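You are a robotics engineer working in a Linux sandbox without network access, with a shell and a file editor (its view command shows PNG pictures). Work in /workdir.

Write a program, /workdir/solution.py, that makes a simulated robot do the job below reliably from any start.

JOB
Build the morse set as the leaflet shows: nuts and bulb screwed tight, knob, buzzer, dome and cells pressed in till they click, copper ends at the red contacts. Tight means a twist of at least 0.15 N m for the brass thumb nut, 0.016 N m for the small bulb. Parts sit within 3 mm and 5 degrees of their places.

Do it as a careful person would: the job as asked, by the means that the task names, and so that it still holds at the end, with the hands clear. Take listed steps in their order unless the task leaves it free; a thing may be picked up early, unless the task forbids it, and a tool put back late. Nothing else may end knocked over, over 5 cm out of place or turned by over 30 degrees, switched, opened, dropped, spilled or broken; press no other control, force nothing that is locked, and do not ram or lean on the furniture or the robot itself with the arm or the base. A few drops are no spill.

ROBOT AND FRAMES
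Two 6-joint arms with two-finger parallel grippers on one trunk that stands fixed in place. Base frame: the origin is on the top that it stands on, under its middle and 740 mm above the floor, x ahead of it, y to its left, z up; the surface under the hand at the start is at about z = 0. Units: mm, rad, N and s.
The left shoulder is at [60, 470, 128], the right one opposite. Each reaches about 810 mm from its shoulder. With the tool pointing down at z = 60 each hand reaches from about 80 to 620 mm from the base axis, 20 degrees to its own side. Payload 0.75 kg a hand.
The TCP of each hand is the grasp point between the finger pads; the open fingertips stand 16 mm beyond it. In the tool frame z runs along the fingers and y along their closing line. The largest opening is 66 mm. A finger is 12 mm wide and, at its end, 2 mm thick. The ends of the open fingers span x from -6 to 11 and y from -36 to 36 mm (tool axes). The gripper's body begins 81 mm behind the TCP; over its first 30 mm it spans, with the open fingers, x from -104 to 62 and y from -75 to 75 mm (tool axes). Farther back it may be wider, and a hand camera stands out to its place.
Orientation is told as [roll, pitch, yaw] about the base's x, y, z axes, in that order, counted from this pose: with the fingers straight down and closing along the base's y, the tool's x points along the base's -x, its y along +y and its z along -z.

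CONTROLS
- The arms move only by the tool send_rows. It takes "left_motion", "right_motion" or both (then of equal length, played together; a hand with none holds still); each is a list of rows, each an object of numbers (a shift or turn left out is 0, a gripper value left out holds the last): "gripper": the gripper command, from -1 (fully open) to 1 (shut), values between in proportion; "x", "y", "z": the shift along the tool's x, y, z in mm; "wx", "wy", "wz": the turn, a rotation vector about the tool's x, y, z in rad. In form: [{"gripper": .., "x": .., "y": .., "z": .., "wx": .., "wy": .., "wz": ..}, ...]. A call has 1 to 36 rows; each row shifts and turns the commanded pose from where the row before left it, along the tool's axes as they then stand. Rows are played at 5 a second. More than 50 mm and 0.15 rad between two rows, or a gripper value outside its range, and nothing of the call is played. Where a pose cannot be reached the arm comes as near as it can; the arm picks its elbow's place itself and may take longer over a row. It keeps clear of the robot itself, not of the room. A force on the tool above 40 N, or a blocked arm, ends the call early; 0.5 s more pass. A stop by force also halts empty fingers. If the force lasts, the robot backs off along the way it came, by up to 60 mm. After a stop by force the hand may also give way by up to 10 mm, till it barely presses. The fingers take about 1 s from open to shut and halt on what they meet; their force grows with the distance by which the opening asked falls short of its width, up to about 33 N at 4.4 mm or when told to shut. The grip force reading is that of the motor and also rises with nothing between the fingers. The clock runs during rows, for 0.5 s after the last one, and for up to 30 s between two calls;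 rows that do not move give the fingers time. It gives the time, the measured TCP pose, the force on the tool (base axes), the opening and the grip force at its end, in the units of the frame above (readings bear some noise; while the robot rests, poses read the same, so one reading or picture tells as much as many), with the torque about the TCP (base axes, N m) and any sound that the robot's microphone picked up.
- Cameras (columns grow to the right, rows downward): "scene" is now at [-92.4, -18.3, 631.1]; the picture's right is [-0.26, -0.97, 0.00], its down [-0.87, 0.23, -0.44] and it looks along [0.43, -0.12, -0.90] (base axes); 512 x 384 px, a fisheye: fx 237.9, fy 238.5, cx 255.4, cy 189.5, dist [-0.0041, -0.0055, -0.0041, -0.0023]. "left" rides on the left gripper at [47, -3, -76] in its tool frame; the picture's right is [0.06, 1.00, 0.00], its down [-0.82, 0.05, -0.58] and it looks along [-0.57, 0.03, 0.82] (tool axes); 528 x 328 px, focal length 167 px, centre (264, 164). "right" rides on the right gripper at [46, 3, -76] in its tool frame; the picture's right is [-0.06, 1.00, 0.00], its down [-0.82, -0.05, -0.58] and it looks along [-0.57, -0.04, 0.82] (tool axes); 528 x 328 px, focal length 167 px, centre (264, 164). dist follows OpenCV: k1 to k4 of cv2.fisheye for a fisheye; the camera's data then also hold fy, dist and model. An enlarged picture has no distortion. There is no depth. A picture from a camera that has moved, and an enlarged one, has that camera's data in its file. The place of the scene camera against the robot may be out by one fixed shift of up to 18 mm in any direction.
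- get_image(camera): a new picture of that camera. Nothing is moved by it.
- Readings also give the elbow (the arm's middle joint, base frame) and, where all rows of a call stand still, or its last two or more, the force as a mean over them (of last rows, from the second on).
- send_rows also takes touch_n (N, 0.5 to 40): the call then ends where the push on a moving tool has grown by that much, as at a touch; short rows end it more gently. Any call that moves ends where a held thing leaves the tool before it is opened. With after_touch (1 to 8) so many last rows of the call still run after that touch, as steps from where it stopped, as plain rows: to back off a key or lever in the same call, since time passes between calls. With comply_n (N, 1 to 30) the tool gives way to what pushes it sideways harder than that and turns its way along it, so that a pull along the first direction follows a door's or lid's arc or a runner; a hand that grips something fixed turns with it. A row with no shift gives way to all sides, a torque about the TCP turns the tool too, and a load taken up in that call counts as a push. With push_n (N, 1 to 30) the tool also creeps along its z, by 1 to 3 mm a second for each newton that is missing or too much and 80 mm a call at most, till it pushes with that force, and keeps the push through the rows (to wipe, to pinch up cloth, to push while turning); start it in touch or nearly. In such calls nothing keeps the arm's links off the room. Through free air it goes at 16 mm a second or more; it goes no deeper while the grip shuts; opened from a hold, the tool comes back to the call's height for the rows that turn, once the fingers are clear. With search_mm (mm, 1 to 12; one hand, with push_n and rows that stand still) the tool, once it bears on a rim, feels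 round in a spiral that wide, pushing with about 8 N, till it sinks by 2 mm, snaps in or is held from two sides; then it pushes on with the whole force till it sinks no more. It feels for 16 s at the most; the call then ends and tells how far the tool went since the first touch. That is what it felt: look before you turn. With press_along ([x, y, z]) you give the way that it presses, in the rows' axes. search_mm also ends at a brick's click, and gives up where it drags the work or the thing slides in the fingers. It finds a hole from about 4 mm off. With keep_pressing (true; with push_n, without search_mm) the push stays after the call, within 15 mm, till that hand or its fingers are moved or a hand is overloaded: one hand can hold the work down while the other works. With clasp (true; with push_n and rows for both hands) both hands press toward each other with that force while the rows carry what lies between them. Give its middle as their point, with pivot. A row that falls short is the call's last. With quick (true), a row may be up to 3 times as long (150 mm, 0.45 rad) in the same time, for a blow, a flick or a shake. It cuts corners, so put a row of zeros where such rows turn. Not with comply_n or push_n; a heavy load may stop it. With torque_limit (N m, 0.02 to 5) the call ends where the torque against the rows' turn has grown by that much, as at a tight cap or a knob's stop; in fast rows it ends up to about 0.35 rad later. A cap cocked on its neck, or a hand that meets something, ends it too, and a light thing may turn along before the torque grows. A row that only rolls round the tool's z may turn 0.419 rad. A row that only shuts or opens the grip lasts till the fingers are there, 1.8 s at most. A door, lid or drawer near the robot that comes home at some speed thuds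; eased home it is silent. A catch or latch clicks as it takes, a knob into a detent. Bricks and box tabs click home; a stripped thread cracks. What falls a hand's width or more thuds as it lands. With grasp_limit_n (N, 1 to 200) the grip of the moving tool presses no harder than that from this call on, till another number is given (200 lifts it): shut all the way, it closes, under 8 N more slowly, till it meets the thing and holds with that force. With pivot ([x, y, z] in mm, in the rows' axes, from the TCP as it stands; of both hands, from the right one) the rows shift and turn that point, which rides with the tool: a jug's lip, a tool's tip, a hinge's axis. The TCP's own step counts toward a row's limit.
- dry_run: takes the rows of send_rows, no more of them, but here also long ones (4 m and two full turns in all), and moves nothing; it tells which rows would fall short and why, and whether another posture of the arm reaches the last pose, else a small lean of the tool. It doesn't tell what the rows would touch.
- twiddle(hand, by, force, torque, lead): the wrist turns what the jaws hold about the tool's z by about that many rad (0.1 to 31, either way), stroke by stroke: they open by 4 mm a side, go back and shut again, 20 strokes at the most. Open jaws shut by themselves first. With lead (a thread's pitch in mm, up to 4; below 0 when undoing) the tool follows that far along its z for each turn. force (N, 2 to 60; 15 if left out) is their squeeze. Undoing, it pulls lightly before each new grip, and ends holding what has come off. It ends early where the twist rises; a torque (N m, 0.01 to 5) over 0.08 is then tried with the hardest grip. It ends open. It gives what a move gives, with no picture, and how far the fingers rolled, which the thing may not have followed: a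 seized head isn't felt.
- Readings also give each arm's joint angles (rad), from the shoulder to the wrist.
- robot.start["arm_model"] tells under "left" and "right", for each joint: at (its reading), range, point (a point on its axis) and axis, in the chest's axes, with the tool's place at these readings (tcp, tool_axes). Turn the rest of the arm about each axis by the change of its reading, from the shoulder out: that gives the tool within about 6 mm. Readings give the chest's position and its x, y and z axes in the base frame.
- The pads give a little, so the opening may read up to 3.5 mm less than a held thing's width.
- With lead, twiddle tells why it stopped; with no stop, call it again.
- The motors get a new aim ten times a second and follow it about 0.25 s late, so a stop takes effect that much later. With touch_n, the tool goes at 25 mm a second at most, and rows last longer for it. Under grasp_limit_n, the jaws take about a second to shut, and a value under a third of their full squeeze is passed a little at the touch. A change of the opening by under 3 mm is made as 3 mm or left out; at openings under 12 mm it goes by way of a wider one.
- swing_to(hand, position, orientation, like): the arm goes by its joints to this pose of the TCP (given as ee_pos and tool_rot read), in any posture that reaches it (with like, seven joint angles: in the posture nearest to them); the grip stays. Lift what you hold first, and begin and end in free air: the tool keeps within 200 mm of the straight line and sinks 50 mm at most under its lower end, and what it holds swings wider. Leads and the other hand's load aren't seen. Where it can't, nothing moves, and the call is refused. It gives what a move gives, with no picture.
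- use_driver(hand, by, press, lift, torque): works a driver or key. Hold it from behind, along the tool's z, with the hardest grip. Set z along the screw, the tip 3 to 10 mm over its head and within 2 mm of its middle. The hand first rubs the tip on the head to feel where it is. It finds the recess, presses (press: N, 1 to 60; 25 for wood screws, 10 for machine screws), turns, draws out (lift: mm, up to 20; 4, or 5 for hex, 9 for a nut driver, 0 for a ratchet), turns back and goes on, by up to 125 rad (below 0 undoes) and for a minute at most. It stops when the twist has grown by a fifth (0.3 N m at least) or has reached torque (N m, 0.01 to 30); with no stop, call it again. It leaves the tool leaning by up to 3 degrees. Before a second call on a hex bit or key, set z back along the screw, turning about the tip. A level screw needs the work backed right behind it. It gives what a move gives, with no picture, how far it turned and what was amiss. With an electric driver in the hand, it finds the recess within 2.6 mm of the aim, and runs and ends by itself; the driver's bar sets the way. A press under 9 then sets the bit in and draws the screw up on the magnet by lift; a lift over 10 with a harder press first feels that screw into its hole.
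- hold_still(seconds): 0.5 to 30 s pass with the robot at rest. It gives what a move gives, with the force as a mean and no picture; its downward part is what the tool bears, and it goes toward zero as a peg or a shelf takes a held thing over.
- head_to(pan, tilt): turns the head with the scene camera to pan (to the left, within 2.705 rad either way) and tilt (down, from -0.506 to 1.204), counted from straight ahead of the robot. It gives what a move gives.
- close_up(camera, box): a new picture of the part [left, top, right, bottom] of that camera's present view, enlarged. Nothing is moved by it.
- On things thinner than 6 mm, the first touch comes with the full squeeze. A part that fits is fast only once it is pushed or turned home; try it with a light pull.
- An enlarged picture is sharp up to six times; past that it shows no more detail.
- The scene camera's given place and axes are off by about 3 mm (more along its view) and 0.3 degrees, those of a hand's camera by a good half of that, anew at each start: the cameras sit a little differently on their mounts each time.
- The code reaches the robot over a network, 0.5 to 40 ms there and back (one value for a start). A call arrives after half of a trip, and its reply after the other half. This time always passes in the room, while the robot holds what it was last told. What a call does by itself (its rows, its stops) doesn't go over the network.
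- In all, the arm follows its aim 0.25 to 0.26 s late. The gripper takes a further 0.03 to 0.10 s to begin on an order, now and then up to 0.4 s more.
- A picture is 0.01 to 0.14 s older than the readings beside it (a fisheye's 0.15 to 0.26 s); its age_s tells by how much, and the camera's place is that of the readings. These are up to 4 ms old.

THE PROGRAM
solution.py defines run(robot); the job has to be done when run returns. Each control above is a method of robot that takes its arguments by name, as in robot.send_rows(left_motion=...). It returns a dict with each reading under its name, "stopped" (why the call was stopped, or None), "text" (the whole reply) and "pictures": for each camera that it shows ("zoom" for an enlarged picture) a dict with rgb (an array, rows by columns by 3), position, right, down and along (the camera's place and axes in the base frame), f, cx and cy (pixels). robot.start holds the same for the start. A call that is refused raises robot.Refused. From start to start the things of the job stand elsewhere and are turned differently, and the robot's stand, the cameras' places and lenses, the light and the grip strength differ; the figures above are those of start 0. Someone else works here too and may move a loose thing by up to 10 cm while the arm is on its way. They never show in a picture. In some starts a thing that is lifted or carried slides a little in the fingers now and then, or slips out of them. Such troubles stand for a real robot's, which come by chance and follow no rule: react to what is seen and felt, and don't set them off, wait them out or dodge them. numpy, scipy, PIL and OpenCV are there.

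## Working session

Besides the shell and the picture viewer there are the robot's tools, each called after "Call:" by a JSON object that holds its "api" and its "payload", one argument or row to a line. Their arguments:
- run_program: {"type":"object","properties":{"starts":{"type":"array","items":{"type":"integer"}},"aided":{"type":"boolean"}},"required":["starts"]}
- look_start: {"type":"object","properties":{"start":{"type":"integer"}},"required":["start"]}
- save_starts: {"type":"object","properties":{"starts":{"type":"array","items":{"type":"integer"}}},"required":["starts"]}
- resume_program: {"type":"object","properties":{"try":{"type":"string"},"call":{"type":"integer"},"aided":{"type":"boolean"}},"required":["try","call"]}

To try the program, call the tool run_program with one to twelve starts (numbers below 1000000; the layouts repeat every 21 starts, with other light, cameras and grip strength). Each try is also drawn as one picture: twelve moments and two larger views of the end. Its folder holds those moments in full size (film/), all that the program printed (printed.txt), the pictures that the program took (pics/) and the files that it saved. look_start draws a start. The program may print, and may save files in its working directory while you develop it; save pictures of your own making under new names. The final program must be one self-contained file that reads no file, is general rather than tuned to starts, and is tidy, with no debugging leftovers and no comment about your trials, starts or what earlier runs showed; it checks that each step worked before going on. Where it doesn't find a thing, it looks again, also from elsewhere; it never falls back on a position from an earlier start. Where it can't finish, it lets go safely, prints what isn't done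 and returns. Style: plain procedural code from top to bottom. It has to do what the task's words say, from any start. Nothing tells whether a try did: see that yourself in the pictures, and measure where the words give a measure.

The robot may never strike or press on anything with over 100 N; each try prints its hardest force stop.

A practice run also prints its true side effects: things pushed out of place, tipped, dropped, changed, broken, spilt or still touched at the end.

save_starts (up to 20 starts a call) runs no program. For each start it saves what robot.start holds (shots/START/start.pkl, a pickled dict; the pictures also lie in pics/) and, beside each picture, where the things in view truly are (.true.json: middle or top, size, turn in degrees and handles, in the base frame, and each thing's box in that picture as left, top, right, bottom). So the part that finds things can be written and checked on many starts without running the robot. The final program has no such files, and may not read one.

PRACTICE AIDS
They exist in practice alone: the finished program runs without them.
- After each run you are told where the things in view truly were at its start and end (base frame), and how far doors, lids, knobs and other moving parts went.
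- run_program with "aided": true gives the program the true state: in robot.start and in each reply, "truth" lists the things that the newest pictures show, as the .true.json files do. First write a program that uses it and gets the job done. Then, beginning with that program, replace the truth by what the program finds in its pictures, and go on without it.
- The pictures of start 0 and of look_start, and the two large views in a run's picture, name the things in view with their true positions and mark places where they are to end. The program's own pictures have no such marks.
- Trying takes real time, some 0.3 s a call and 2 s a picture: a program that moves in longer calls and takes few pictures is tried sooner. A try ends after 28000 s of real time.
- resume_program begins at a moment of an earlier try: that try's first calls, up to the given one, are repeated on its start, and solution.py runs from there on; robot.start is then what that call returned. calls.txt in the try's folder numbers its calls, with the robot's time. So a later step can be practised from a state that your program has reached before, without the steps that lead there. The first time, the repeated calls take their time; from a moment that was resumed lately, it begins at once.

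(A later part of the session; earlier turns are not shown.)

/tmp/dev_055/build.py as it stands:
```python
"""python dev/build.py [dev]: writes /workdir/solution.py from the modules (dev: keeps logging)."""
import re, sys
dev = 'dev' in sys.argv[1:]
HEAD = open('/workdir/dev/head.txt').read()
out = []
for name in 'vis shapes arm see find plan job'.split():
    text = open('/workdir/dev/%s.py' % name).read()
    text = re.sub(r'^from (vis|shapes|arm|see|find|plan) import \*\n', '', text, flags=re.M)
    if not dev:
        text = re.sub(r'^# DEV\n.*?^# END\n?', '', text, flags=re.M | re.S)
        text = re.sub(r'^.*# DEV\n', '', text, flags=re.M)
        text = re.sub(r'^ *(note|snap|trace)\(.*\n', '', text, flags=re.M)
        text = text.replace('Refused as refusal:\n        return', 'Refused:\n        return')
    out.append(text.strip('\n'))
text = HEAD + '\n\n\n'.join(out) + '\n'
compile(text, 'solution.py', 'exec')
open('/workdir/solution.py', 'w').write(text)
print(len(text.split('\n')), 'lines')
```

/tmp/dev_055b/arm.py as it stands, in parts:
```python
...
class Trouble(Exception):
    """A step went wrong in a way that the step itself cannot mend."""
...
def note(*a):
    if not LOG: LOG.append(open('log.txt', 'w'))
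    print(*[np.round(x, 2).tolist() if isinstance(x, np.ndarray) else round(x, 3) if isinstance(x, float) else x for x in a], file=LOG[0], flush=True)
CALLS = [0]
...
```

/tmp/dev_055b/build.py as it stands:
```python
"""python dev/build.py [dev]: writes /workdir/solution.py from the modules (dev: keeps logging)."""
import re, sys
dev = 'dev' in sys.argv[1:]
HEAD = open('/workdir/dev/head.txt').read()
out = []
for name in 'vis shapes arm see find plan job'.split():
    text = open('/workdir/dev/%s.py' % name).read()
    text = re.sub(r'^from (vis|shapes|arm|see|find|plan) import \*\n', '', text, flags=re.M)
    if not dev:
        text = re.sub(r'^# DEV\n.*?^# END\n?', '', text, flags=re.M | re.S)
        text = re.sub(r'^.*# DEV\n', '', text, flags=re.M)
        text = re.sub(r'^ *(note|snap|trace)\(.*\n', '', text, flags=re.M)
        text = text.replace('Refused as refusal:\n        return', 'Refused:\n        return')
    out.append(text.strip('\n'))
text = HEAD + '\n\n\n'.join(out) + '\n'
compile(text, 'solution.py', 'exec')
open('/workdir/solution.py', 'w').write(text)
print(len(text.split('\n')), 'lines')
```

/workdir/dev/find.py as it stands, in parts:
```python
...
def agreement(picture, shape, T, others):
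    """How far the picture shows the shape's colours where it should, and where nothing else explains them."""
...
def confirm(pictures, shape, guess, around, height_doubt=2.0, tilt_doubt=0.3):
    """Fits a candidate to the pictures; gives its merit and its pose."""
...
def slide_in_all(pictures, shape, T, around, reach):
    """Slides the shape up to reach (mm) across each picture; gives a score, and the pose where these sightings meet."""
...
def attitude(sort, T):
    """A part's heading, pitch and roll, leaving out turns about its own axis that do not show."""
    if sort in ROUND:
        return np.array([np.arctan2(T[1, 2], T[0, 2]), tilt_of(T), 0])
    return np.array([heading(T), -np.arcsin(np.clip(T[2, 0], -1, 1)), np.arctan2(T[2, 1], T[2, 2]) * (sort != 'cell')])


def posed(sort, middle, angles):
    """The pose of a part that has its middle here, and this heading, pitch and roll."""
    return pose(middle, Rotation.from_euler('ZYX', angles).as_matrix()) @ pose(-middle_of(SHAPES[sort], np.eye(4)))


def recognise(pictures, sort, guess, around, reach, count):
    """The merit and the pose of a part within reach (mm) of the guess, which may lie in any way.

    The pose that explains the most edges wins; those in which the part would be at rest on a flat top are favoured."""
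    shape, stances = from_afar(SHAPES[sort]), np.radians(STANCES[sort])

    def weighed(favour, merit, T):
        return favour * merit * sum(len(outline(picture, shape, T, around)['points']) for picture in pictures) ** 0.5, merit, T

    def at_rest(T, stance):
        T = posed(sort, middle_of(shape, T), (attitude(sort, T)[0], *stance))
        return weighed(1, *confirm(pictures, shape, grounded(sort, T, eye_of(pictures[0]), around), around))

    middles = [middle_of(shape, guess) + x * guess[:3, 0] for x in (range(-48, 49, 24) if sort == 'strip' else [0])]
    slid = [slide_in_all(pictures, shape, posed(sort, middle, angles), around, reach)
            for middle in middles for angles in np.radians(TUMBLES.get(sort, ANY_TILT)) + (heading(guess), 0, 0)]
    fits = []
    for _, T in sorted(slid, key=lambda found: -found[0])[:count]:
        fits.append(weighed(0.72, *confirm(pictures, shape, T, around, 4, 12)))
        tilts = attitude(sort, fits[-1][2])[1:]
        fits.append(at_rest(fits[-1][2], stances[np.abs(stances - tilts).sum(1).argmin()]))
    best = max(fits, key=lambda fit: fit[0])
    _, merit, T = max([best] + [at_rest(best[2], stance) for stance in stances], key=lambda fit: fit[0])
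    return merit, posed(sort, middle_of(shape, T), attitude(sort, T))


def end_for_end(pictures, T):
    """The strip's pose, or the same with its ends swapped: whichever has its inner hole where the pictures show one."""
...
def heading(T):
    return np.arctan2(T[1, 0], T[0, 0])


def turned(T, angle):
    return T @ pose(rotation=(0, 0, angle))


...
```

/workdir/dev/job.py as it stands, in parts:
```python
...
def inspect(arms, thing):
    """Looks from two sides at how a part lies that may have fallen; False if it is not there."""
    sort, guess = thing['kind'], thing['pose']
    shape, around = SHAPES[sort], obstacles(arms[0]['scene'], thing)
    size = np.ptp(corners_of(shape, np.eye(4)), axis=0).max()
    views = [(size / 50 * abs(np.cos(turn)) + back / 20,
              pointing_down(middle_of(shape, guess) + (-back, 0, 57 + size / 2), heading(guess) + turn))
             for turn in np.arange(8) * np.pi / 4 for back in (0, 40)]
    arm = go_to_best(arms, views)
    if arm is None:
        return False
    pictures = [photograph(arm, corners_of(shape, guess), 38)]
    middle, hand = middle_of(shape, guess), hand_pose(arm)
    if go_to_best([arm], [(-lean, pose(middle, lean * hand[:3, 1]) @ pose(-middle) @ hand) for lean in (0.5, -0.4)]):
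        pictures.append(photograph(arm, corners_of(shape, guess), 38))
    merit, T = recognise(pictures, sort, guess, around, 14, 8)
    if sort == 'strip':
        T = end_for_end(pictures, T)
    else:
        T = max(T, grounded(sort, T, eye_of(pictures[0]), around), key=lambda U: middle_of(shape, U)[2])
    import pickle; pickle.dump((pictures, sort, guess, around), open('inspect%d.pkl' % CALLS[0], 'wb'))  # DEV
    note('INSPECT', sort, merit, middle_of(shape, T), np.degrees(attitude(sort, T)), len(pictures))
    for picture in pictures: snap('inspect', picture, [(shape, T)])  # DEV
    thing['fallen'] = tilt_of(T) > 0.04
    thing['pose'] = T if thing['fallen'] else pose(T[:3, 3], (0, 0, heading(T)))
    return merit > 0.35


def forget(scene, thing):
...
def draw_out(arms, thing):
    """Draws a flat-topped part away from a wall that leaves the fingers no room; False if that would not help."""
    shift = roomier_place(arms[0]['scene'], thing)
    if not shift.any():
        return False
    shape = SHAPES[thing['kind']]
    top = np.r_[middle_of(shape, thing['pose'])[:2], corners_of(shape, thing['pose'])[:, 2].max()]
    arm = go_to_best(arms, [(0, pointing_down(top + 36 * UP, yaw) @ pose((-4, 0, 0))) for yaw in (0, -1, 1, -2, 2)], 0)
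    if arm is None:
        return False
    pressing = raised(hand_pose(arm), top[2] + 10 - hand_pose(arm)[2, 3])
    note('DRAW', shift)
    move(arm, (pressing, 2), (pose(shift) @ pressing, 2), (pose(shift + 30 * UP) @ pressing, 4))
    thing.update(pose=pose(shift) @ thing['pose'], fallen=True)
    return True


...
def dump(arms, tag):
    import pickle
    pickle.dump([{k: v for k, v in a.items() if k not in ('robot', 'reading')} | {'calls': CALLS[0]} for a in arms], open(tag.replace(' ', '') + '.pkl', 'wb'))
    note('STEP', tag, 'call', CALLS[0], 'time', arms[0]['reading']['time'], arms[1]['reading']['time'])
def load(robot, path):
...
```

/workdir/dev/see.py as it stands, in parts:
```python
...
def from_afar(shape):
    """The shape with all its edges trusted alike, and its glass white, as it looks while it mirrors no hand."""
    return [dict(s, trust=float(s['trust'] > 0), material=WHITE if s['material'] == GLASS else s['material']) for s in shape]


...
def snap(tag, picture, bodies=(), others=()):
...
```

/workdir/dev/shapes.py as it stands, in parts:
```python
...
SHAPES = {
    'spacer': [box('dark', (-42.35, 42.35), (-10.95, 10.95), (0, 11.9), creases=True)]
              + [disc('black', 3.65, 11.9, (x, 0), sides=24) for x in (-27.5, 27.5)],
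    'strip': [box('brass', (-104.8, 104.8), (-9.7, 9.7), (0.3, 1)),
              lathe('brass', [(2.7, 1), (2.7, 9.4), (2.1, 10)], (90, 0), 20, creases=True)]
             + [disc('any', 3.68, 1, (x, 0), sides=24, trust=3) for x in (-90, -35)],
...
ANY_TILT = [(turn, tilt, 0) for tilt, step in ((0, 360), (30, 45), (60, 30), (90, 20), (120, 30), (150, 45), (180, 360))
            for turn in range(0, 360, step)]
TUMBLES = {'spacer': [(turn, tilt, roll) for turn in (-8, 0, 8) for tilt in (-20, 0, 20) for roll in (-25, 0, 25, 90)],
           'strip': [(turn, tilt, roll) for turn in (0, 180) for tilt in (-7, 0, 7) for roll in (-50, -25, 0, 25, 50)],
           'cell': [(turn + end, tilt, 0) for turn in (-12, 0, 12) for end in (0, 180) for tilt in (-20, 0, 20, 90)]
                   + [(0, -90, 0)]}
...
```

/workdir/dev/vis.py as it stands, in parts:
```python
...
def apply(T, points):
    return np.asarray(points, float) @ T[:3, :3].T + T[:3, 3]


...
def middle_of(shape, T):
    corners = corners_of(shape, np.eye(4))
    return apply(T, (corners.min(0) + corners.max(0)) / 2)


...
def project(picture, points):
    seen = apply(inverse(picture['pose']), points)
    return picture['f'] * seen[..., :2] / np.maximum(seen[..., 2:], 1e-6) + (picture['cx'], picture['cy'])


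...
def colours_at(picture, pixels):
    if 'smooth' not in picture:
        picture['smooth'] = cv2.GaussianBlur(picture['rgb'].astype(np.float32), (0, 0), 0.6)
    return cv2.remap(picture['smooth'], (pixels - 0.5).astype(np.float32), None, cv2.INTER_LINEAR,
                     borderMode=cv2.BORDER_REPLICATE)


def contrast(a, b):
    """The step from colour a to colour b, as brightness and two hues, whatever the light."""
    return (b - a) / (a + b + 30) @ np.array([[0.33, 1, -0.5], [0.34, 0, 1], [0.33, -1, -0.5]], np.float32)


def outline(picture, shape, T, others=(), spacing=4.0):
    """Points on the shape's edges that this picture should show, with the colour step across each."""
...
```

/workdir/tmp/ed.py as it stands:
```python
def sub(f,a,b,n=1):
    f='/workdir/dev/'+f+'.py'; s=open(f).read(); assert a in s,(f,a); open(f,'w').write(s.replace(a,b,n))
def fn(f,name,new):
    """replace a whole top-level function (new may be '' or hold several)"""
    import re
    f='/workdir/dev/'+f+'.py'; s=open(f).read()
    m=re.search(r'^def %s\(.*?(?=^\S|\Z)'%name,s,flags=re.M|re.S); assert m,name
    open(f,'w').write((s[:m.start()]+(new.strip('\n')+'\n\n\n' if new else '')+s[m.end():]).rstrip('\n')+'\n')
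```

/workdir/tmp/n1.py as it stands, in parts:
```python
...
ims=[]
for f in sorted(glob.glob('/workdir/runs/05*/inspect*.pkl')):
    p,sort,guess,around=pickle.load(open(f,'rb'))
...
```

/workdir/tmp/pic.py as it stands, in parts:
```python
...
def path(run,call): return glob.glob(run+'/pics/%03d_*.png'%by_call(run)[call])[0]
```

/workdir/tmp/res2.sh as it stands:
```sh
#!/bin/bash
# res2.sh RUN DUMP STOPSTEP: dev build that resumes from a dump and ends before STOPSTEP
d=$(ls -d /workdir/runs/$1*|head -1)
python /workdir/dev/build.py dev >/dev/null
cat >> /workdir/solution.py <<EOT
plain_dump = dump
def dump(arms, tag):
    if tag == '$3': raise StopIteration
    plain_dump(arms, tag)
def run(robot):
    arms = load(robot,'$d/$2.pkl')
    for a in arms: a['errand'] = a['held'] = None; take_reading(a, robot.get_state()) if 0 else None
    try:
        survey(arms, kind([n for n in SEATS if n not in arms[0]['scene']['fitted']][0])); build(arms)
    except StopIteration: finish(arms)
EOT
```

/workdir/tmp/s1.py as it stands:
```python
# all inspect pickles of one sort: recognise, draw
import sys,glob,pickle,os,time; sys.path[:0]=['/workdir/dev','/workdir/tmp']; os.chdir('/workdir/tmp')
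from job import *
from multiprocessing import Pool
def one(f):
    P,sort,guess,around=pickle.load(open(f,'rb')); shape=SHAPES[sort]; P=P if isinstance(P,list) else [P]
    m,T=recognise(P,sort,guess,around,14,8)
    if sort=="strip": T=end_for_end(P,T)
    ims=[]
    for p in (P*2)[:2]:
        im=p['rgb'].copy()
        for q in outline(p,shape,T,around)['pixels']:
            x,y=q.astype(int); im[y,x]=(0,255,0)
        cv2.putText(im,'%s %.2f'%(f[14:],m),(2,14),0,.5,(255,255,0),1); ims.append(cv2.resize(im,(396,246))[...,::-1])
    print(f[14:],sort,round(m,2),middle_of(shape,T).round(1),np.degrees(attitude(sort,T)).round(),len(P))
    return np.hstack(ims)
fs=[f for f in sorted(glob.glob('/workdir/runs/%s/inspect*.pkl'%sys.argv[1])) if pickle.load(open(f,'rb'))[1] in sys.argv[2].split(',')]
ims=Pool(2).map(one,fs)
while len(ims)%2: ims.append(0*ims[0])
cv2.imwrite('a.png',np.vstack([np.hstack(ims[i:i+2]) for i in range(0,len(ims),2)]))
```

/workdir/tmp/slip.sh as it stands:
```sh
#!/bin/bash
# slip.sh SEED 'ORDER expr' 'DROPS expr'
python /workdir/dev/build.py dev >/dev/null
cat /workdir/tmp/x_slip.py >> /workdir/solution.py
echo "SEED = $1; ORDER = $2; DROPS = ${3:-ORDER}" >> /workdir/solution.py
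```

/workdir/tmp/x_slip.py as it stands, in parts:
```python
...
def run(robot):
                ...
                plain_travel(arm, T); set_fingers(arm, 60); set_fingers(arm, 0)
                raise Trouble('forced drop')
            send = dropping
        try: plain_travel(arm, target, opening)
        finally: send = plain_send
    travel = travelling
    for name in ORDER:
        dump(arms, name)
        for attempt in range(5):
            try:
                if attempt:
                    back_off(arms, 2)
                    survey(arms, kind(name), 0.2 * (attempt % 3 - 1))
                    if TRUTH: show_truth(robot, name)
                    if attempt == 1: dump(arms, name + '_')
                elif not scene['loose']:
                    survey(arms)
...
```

View /workdir/tmp/a.png

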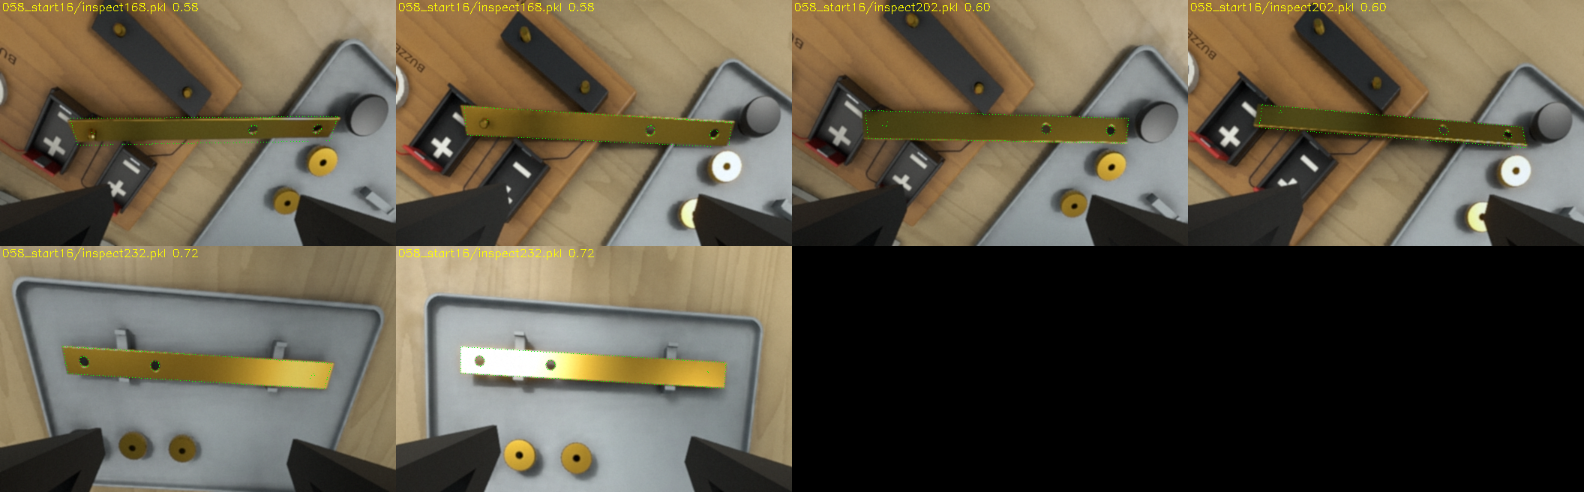

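```bash
cd /workdir; cat > tmp/c1.py <<'E'
import sys,glob,pickle,os; sys.path[:0]=['/workdir/dev','/workdir/tmp']; os.chdir('/workdir/tmp')
from job import *
P,sort,guess,around=pickle.load(open('/workdir/runs/%s.pkl'%sys.argv[1],'rb'))
shape=from_afar(SHAPES[sort]); print(middle_of(shape,guess),np.degrees(attitude(sort,guess)))
middles = [middle_of(shape, guess) + x * guess[:3, 0] for x in (range(-48, 49, 24) if sort == 'strip' else [0])]
slid = [slide_in_all(P, shape, posed(sort, middle, angles), around, 14) for middle in middles for angles in np.radians(TUMBLES.get(sort, ANY_TILT)) + (heading(guess), 0, 0)]
for s,T in sorted(slid,key=lambda f:-f[0])[:12]:
    m,U=confirm(P,shape,T,around,4,12)
    print(round(s,2),middle_of(shape,T).round(1),np.degrees(attitude(sort,T)).round(),'->',round(m,2),middle_of(shape,U).round(1),np.degrees(attitude(sort,U)).round(),[len(outline(p,shape,U,around)['points']) for p in P],[round(agreement(p,shape,U,around),2) for p in P])
E
python tmp/c1.py 058_start16/inspect168;python tmp/c1.py 058_start16/inspect202
```

```text
[149.21722479  89.05594606  26.28029057] [-58.77286572  -6.35582551  -9.86403399]
1.1 [153.5  87.1  19.2] [121.  -0.  50.] -> 0.77 [151.2  95.7  27.8] [124.   8.  37.] [216, 224] [np.float32(0.83), np.float32(0.95)]
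1.05 [154.7  84.9  22.3] [121.  -0.  25.] -> 0.73 [151.   93.7  25.5] [124.   8.  26.] [211, 220] [np.float32(0.76), np.float32(0.93)]
1.05 [151.6  88.9  17.1] [-59.  -0. -50.] -> 0.77 [148.7  97.1  24.9] [-56.  -8. -26.] [212, 217] [np.float32(0.78), np.float32(0.95)]
1.05 [152.8  88.5  22.6] [-59.  -0. -25.] -> 0.77 [148.8  96.9  25. ] [-56.  -8. -26.] [210, 214] [np.float32(0.78), np.float32(0.95)]
1.04 [151.4  89.3  26.9] [-59.  -0.   0.] -> 0.77 [148.9  96.8  25.1] [-56.  -8. -26.] [210, 214] [np.float32(0.78), np.float32(0.95)]
1.02 [153.9  83.2  19.1] [121.  -7.   0.] -> 0.66 [151.8  93.6  27.3] [123.   6.  27.] [214, 229] [np.float32(0.76), np.float32(0.93)]
1.02 [152.   87.3  24.7] [121.  -0.   0.] -> 0.7 [151.6  93.   24.6] [124.   7.  25.] [213, 221] [np.float32(0.76), np.float32(0.93)]
0.98 [155.7  83.9  19.3] [121.  -7.  25.] -> 0.7 [151.6  93.   24.6] [124.   7.  26.] [212, 219] [np.float32(0.77), np.float32(0.93)]
0.98 [143.6 102.8  23.5] [-59.  -0. -25.] -> 0.67 [139.2 111.3  22.5] [-56.  -8. -26.] [183, 195] [np.float32(0.74), np.float32(0.9)]
0.98 [160.7  73.8  27. ] [121.  -0.   0.] -> 0.57 [158.5  82.8  26.2] [124.   7.  25.] [212, 226] [np.float32(0.72), np.float32(0.87)]
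0.96 [161.8  73.6  23.4] [121.  -0.  25.] -> 0.59 [157.8  83.5  27.2] [124.   8.  26.] [218, 229] [np.float32(0.72), np.float32(0.88)]
0.95 [143.4 103.1  23.4] [121.  -0.  25.] -> 0.65 [142.7 106.   23.4] [124.   8.  26.] [199, 199] [np.float32(0.73), np.float32(0.91)]
[149.17767338  91.55591596  24.82945124] [-55.71435296  -6.94275628  -3.70429252]
1.27 [145.5  96.3  25.1] [-56.  -7.  25.] -> 0.6 [146.1  95.7  25.4] [-55.  -6.  21.] [218, 218] [np.float32(0.79), np.float32(0.5)]
1.27 [147.3  92.   21.2] [-56.  -0.  25.] -> 0.59 [146.1  95.7  25.4] [-55.  -6.  21.] [216, 218] [np.float32(0.79), np.float32(0.5)]
1.16 [147.9  96.2  24.6] [-56.  -7.  -0.] -> 0.59 [146.1  95.7  25.4] [-55.  -6.  21.] [216, 219] [np.float32(0.79), np.float32(0.5)]
1.16 [114.2 141.5  19.1] [-56.  -7.  25.] -> 0.45 [114.6 140.3  19.4] [-55.  -6.  21.] [179, 181] [np.float32(0.77), np.float32(0.42)]
1.16 [138.1 108.7  31. ] [-56.  -7.  25.] -> 0.53 [134.8 109.2  25.5] [-55.  -6.  33.] [195, 202] [np.float32(0.81), np.float32(0.51)]
1.13 [146.7  94.7  24.7] [124.   7. -25.] -> 0.52 [147.8  93.4  25.6] [125.   6. -21.] [222, 226] [np.float32(0.77), np.float32(0.5)]
1.13 [148.8  90.   21.2] [124.  -0. -25.] -> 0.53 [146.   95.9  25.3] [125.   6. -21.] [214, 226] [np.float32(0.78), np.float32(0.5)]
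1.1 [122.4 132.7  24.5] [-56.  -7.  -0.] -> 0.43 [122.2 129.7  21.1] [-55.  -6.  21.] [187, 200] [np.float32(0.78), np.float32(0.42)]
1.1 [145.3 100.7  25.4] [-56.  -7.  -0.] -> 0.6 [146.1  95.8  25.4] [-55.  -6.  21.] [218, 218] [np.float32(0.79), np.float32(0.5)]
1.06 [138.6 109.   32.5] [124.   7. -25.] -> 0.53 [140.2 101.6  26.5] [125.   6. -32.] [207, 217] [np.float32(0.81), np.float32(0.51)]
1.06 [138.3 105.7  26.4] [124.  -0. -25.] -> 0.51 [135.  109.   25.5] [125.   6. -33.] [198, 206] [np.float32(0.81), np.float32(0.51)]
1.05 [156.1  81.8  27.6] [124.   7. -25.] -> 0.46 [155.6  82.3  27.2] [125.   6. -21.] [216, 226] [np.float32(0.72), np.float32(0.47)]
```

```bash
cd /workdir; sed -i "s/fits.append(weighed(0.72, \*confirm/fits.append(weighed(0.72 if len(pictures) == 1 else 0.9, *confirm/" dev/find.py; cat > tmp/n2.py <<'E'
import sys,glob,pickle,os; sys.path[:0]=['/workdir/dev','/workdir/tmp']; os.chdir('/workdir/tmp')
from job import *
from multiprocessing import Pool
def one(f):
    P,sort,guess,around=pickle.load(open(f,'rb')); P=P if isinstance(P,list) else [P]
    m,T=recognise(P,sort,guess,around,14,8); T=end_for_end(P,T)
    def uneven(x):
        rings=np.array([[(r*np.cos(a)+x,r*np.sin(a),1) for a in np.arange(16)*np.pi/8] for r in (1,2.5,4,5.5)])
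        c=np.hstack([colours_at(p,project(p,apply(T,rings))) for p in P]); return np.abs(contrast(c[:-1],c[1:])).sum((0,2)).mean()
    p=P[0]; mid=project(p,apply(T,(90,0,1)))
    im=cv2.resize(cv2.getRectSubPix(p['rgb'],(70,70),tuple(map(float,mid))),(160,160)); cv2.putText(im,f[14:].replace('start','').replace('inspect','')[:-4],(2,12),0,.4,(255,0,0),1)
    cv2.putText(im,'%.2f'%uneven(90),(2,150),0,.5,(255,0,0),1)
    return '%s %.2f %s pin %.2f hole %.2f plain %.2f %.2f'%(f[14:],m,np.degrees(attitude(sort,T)).round(),uneven(90),uneven(-35),uneven(60),uneven(35)),im[...,::-1]
fs=[f for f in sorted(glob.glob('/workdir/runs/05*/inspect*.pkl')) if pickle.load(open(f,'rb'))[1]=='strip']
R=Pool(2).map(one,fs); ims=[r[1] for r in R]; print('\n'.join(r[0] for r in R))
while len(ims)%9: ims.append(0*ims[0])
cv2.imwrite('a.png',np.vstack([np.hstack(ims[i:i+9]) for i in range(0,len(ims),9)]))
E
time OMP_NUM_THREADS=1 python tmp/n2.py
```

```text
050_start10/inspect161.pkl 0.74 [44. -6. -3.] pin 0.64 hole 1.01 plain 0.03 0.04
050_start10/inspect198.pkl 0.57 [-1.  0.  0.] pin 0.98 hole 1.14 plain 0.04 0.04
050_start7/inspect171.pkl 0.75 [85.  5. -0.] pin 0.54 hole 0.19 plain 0.03 0.04
050_start9/inspect204.pkl 0.69 [-24.   3.  11.] pin 0.94 hole 1.22 plain 0.04 0.05
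050_start9/inspect229.pkl 0.56 [0. 0. 0.] pin 0.90 hole 1.15 plain 0.04 0.03
051_start24/inspect102.pkl 0.66 [-31.  -1.  -1.] pin 1.04 hole 1.23 plain 0.07 0.08
051_start24/inspect133.pkl 0.54 [-24.  -0.   0.] pin 0.99 hole 1.26 plain 0.07 0.07
053_start12/inspect219.pkl 0.76 [ 2. -2. 11.] pin 1.03 hole 1.19 plain 0.06 0.03
053_start12/inspect251.pkl 0.65 [ 4. -0.  0.] pin 0.98 hole 1.20 plain 0.06 0.03
053_start12/inspect303.pkl 0.69 [  6.   0. -10.] pin 0.86 hole 1.06 plain 0.03 0.02
053_start12/inspect364.pkl 0.25 [-95.  -5. -71.] pin 0.20 hole 0.20 plain 0.07 0.09
053_start14/inspect187.pkl 0.85 [60.  2. 33.] pin 0.02 hole 1.14 plain 0.03 0.03
053_start14/inspect221.pkl 0.82 [61.  1. 32.] pin 0.02 hole 1.16 plain 0.02 0.03
053_start14/inspect252.pkl 0.83 [61.  2. 32.] pin 0.02 hole 1.14 plain 0.02 0.03
053_start14/inspect283.pkl 0.82 [61.  1. 32.] pin 0.03 hole 1.16 plain 0.03 0.02
053_start7/inspect167.pkl 0.65 [-10.   2.   3.] pin 0.93 hole 1.14 plain 0.05 0.04
053_start7/inspect193.pkl 0.01 [ 0. -0.  9.] pin 0.16 hole 0.31 plain 0.01 0.01
053_start7/inspect218.pkl 0.27 [-71.  -5.  -2.] pin 0.58 hole 0.03 plain 0.04 0.03
053_start7/inspect298.pkl 0.29 [111.  -4.  -1.] pin 0.03 hole 0.55 plain 0.03 0.04
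053_start7/inspect343.pkl 0.27 [109.   3.  -1.] pin 0.29 hole 0.08 plain 0.04 0.04
053_start7/inspect368.pkl 0.27 [109.   5.   2.] pin 0.06 hole 0.05 plain 0.23 0.03
053_start7/inspect413.pkl 0.27 [109.   3.  -1.] pin 0.13 hole 0.37 plain 0.04 0.04
053_start7/inspect438.pkl 0.28 [111.  -4.  -1.] pin 0.03 hole 0.66 plain 0.04 0.04
054_start14/inspect202.pkl 0.72 [ 4. -0.  0.] pin 0.85 hole 0.72 plain 0.03 0.03
054_start14/inspect229.pkl 0.73 [-0. -0.  0.] pin 0.95 hole 1.14 plain 0.06 0.03
054_start5/inspect197.pkl 0.79 [74.  0. -0.] pin 0.62 hole 0.97 plain 0.05 0.04
054_start5/inspect222.pkl 0.79 [ 4. -0.  0.] pin 0.98 hole 1.17 plain 0.05 0.03
054_start9/inspect217.pkl 0.87 [-1. -0. -0.] pin 0.93 hole 0.87 plain 0.06 0.04
054_start9/inspect243.pkl 0.56 [-0.  0.  0.] pin 0.94 hole 1.13 plain 0.03 0.03
055_start0/inspect187.pkl 0.66 [-10.  -0.   0.] pin 0.95 hole 0.38 plain 0.06 0.03
055_start0/inspect212.pkl 0.52 [ 1. -0.  0.] pin 0.84 hole 0.95 plain 0.04 0.03
055_start13/inspect187.pkl 0.70 [-0. -0.  0.] pin 0.90 hole 0.41 plain 0.07 0.07
055_start13/inspect212.pkl 0.51 [-0. -0.  0.] pin 0.88 hole 0.91 plain 0.09 0.09
055_start16/inspect166.pkl 0.67 [-56.  -8. -27.] pin 0.57 hole 0.55 plain 0.07 0.07
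055_start16/inspect196.pkl 0.63 [-58.  -6.  40.] pin 0.06 hole 0.64 plain 0.05 0.05
055_start16/inspect226.pkl 0.41 [-58.  -7.  45.] pin 0.06 hole 0.62 plain 0.06 0.06
055_start16/inspect258.pkl 0.54 [-58.  -7.  45.] pin 0.06 hole 0.60 plain 0.05 0.06
055_start17/inspect197.pkl 0.44 [101.  -4.  39.] pin 0.24 hole 0.03 plain 0.47 0.02
055_start17/inspect213.pkl 0.72 [-79.   0.  -0.] pin 0.80 hole 0.65 plain 0.03 0.03
055_start17/inspect239.pkl 0.72 [-0. -0.  0.] pin 0.91 hole 1.12 plain 0.06 0.03
055_start4/inspect323.pkl 0.81 [-57. -10.  -6.] pin 1.04 hole 0.98 plain 0.04 0.04
055_start4/inspect351.pkl 0.77 [ 1. -0. -0.] pin 1.01 hole 1.15 plain 0.05 0.05
058_start16/inspect168.pkl 0.77 [-56.  -8. -37.] pin 0.52 hole 0.61 plain 0.06 0.06
058_start16/inspect202.pkl 0.60 [-55.  -6.  21.] pin 0.06 hole 0.64 plain 0.06 0.05
058_start16/inspect232.pkl 0.72 [3. 0. 0.] pin 0.03 hole 0.87 plain 0.05 0.04
real	1m50.788s
user	3m6.541s
sys	0m29.119s
```

View /workdir/tmp/a.png

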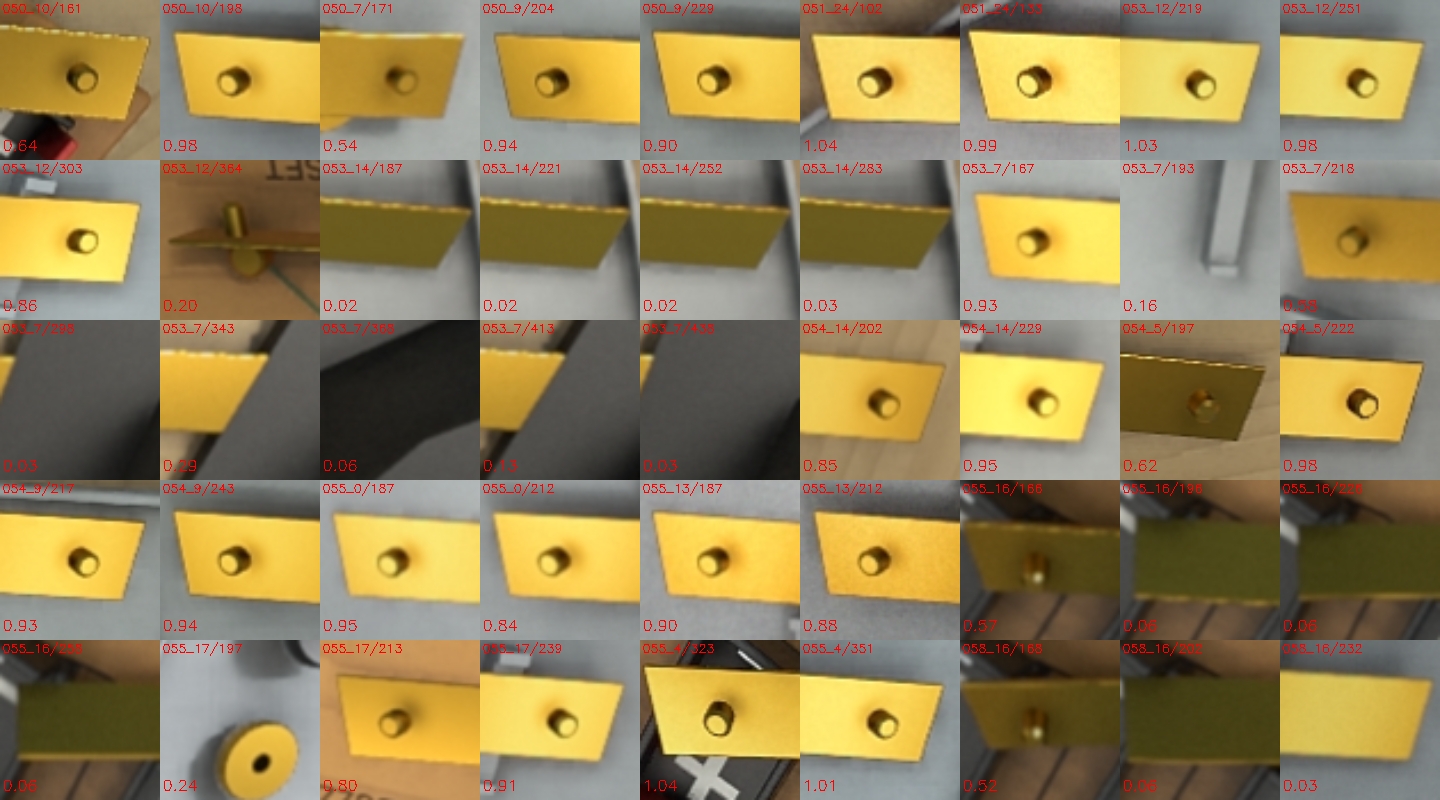

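```bash
cd /workdir/tmp; cat > e55.py <<'E'
from ed import *
fn('find','end_for_end','''def right_way_round(pictures, T):
    """The strip's pose, or the same with its ends swapped: whichever has its inner hole where the pictures show one."""
    rings = np.array([[(r * np.cos(a), r * np.sin(a), 1) for a in np.arange(16) * np.pi / 8] for r in (1, 2.5, 4, 5.5)])

    def unevenness(U, x):
        colours = np.hstack([colours_at(picture, project(picture, apply(U, rings + (x, 0, 0)))) for picture in pictures])
        return np.abs(contrast(colours[:-1], colours[1:])).mean()

    T = max((T, turned(T, np.pi)), key=lambda U: unevenness(U, -35))
    if unevenness(T, 90) < 0.017:
        raise Trouble('the strip shows no pin, so it lies upside down')
    return T
''')
sub('job','''    if sort == 'strip':
        T = end_for_end(pictures, T)
''','''    import pickle; pickle.dump((pictures, sort, guess, around), open('inspect%d.pkl' % CALLS[0], 'wb'))  # DEV
    note('INSPECT', sort, merit, middle_of(shape, T), np.degrees(attitude(sort, T)), len(pictures))
    for picture in pictures: snap('inspect', picture, [(shape, T)])  # DEV
    if merit < 0.35:
        return False
    if sort == 'strip':
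        T = right_way_round(pictures, T)
''')
sub('job','''[2])
    import pickle; pickle.dump((pictures, sort, guess, around), open('inspect%d.pkl' % CALLS[0], 'wb'))  # DEV
    note('INSPECT', sort, merit, middle_of(shape, T), np.degrees(attitude(sort, T)), len(pictures))
    for picture in pictures: snap('inspect', picture, [(shape, T)])  # DEV
''','''[2])
''')
sub('job',"    return merit > 0.35\n","    return True\n")
E
python e55.py; cd ..; sed -i 's/if sort=="strip": T=end_for_end(P,T)/pass/' tmp/s1.py; tmp/res2.sh 055_start16 strip_ "nut 1"
```

```text
(no output)
```

Call:
{"api": "resume_program", "payload": {
  "try": "055_start16",
  "call": 153
}}

```text
start 16: the program ran to its end; ended at 417 s after 73 calls; force stops 0; side effects: none; picture: runs/059_start16/film.png
truly, at the start (base frame, mm): morse board middle [178.0, -37.0, 20.0], turned -95.0 degrees; spacer block middle [235.0, 195.0, 10.0], turned 2.0 degrees; brass strip middle [164.0, 267.0, 21.0], turned 2.0 degrees; brass thumb nut middle [155.0, 191.0, 11.0], turned 92.0 degrees; brass thumb nut middle [110.0, 189.0, 11.0], turned 92.0 degrees; round cell middle [225.0, -250.0, 17.0], turned -90.0 degrees; round cell middle [225.0, -320.0, 17.0], turned 90.0 degrees; key knob middle [65.0, 187.0, 15.0], turned 92.0 degrees; buzzer middle [150.0, -245.0, 14.0], turned 90.0 degrees; lamp dome middle [150.0, -325.0, 23.0], turned 90.0 degrees; morse set leaflet middle [409.0, -127.0, 133.0], turned -88.0 degrees; key parts tray middle [166.0, 227.0, 10.0], turned -88.0 degrees; buzzer parts tray middle [175.0, -285.0, 7.0], turned -90.0 degrees; tape measure middle [650.0, -530.0, 33.0], turned -70.0 degrees; offcut bin middle [620.0, -680.0, 63.0], turned -90.0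 degrees
truly, at the end (base frame, mm): morse board middle [178.0, -37.0, 20.0], turned -95.0 degrees; spacer block middle [129.0, 35.0, 24.0], turned 85.0 degrees; brass strip middle [123.0, -28.0, 34.0], turned -95.0 degrees; brass thumb nut middle [156.0, 190.0, 11.0], turned 92.0 degrees; brass thumb nut middle [110.0, 189.0, 11.0], turned 92.0 degrees; round cell middle [225.0, -250.0, 17.0], turned -90.0 degrees; round cell middle [225.0, -320.0, 17.0], turned 90.0 degrees; key knob middle [65.0, 187.0, 15.0], turned 92.0 degrees; buzzer middle [150.0, -245.0, 14.0], turned 90.0 degrees; small bulb middle [105.0, -285.0, 19.0], turned 90.0 degrees; lamp dome middle [150.0, -325.0, 23.0], turned 90.0 degrees; orange t-shirt middle [289.0, 547.0, 31.0], its own corners (two of the hem, then the upper outer ends) [[321.0, 558.0, 9.0], [295.0, 565.0, 1.0], [231.0, 633.0, 1.0], [316.0, 447.0, 2.0]], the middle of its top edge [245.0, 530.0, 2.0], 21% lying open; buzzer parts tray middle [175.0, -285.0, 7.0], turned -90.0 degrees; key parts tray middle [166.0, 227.0, 10.0], turned -88.0 degrees; morse set leaflet middle [409.0, -127.0, 133.0], turned -88.0 degrees; tape measure middle [650.0, -530.0, 33.0], turned -70.0 degrees
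Not done: nut 1, nut 2, knob, buzzer, bulb, dome, cell 1, cell 2
```

```bash
cd /workdir; sed -i 's/for attempt in range(5):/for attempt in range(ATTEMPTS):/' tmp/x_slip.py; tmp/slip.sh 22 "list(SEATS)"; tail -2 solution.py
```

```text
TRUTH = True; TUMBLE = False; PLACE = {}; WHICH = {}
SEED = 22; ORDER = list(SEATS); DROPS = ORDER
```

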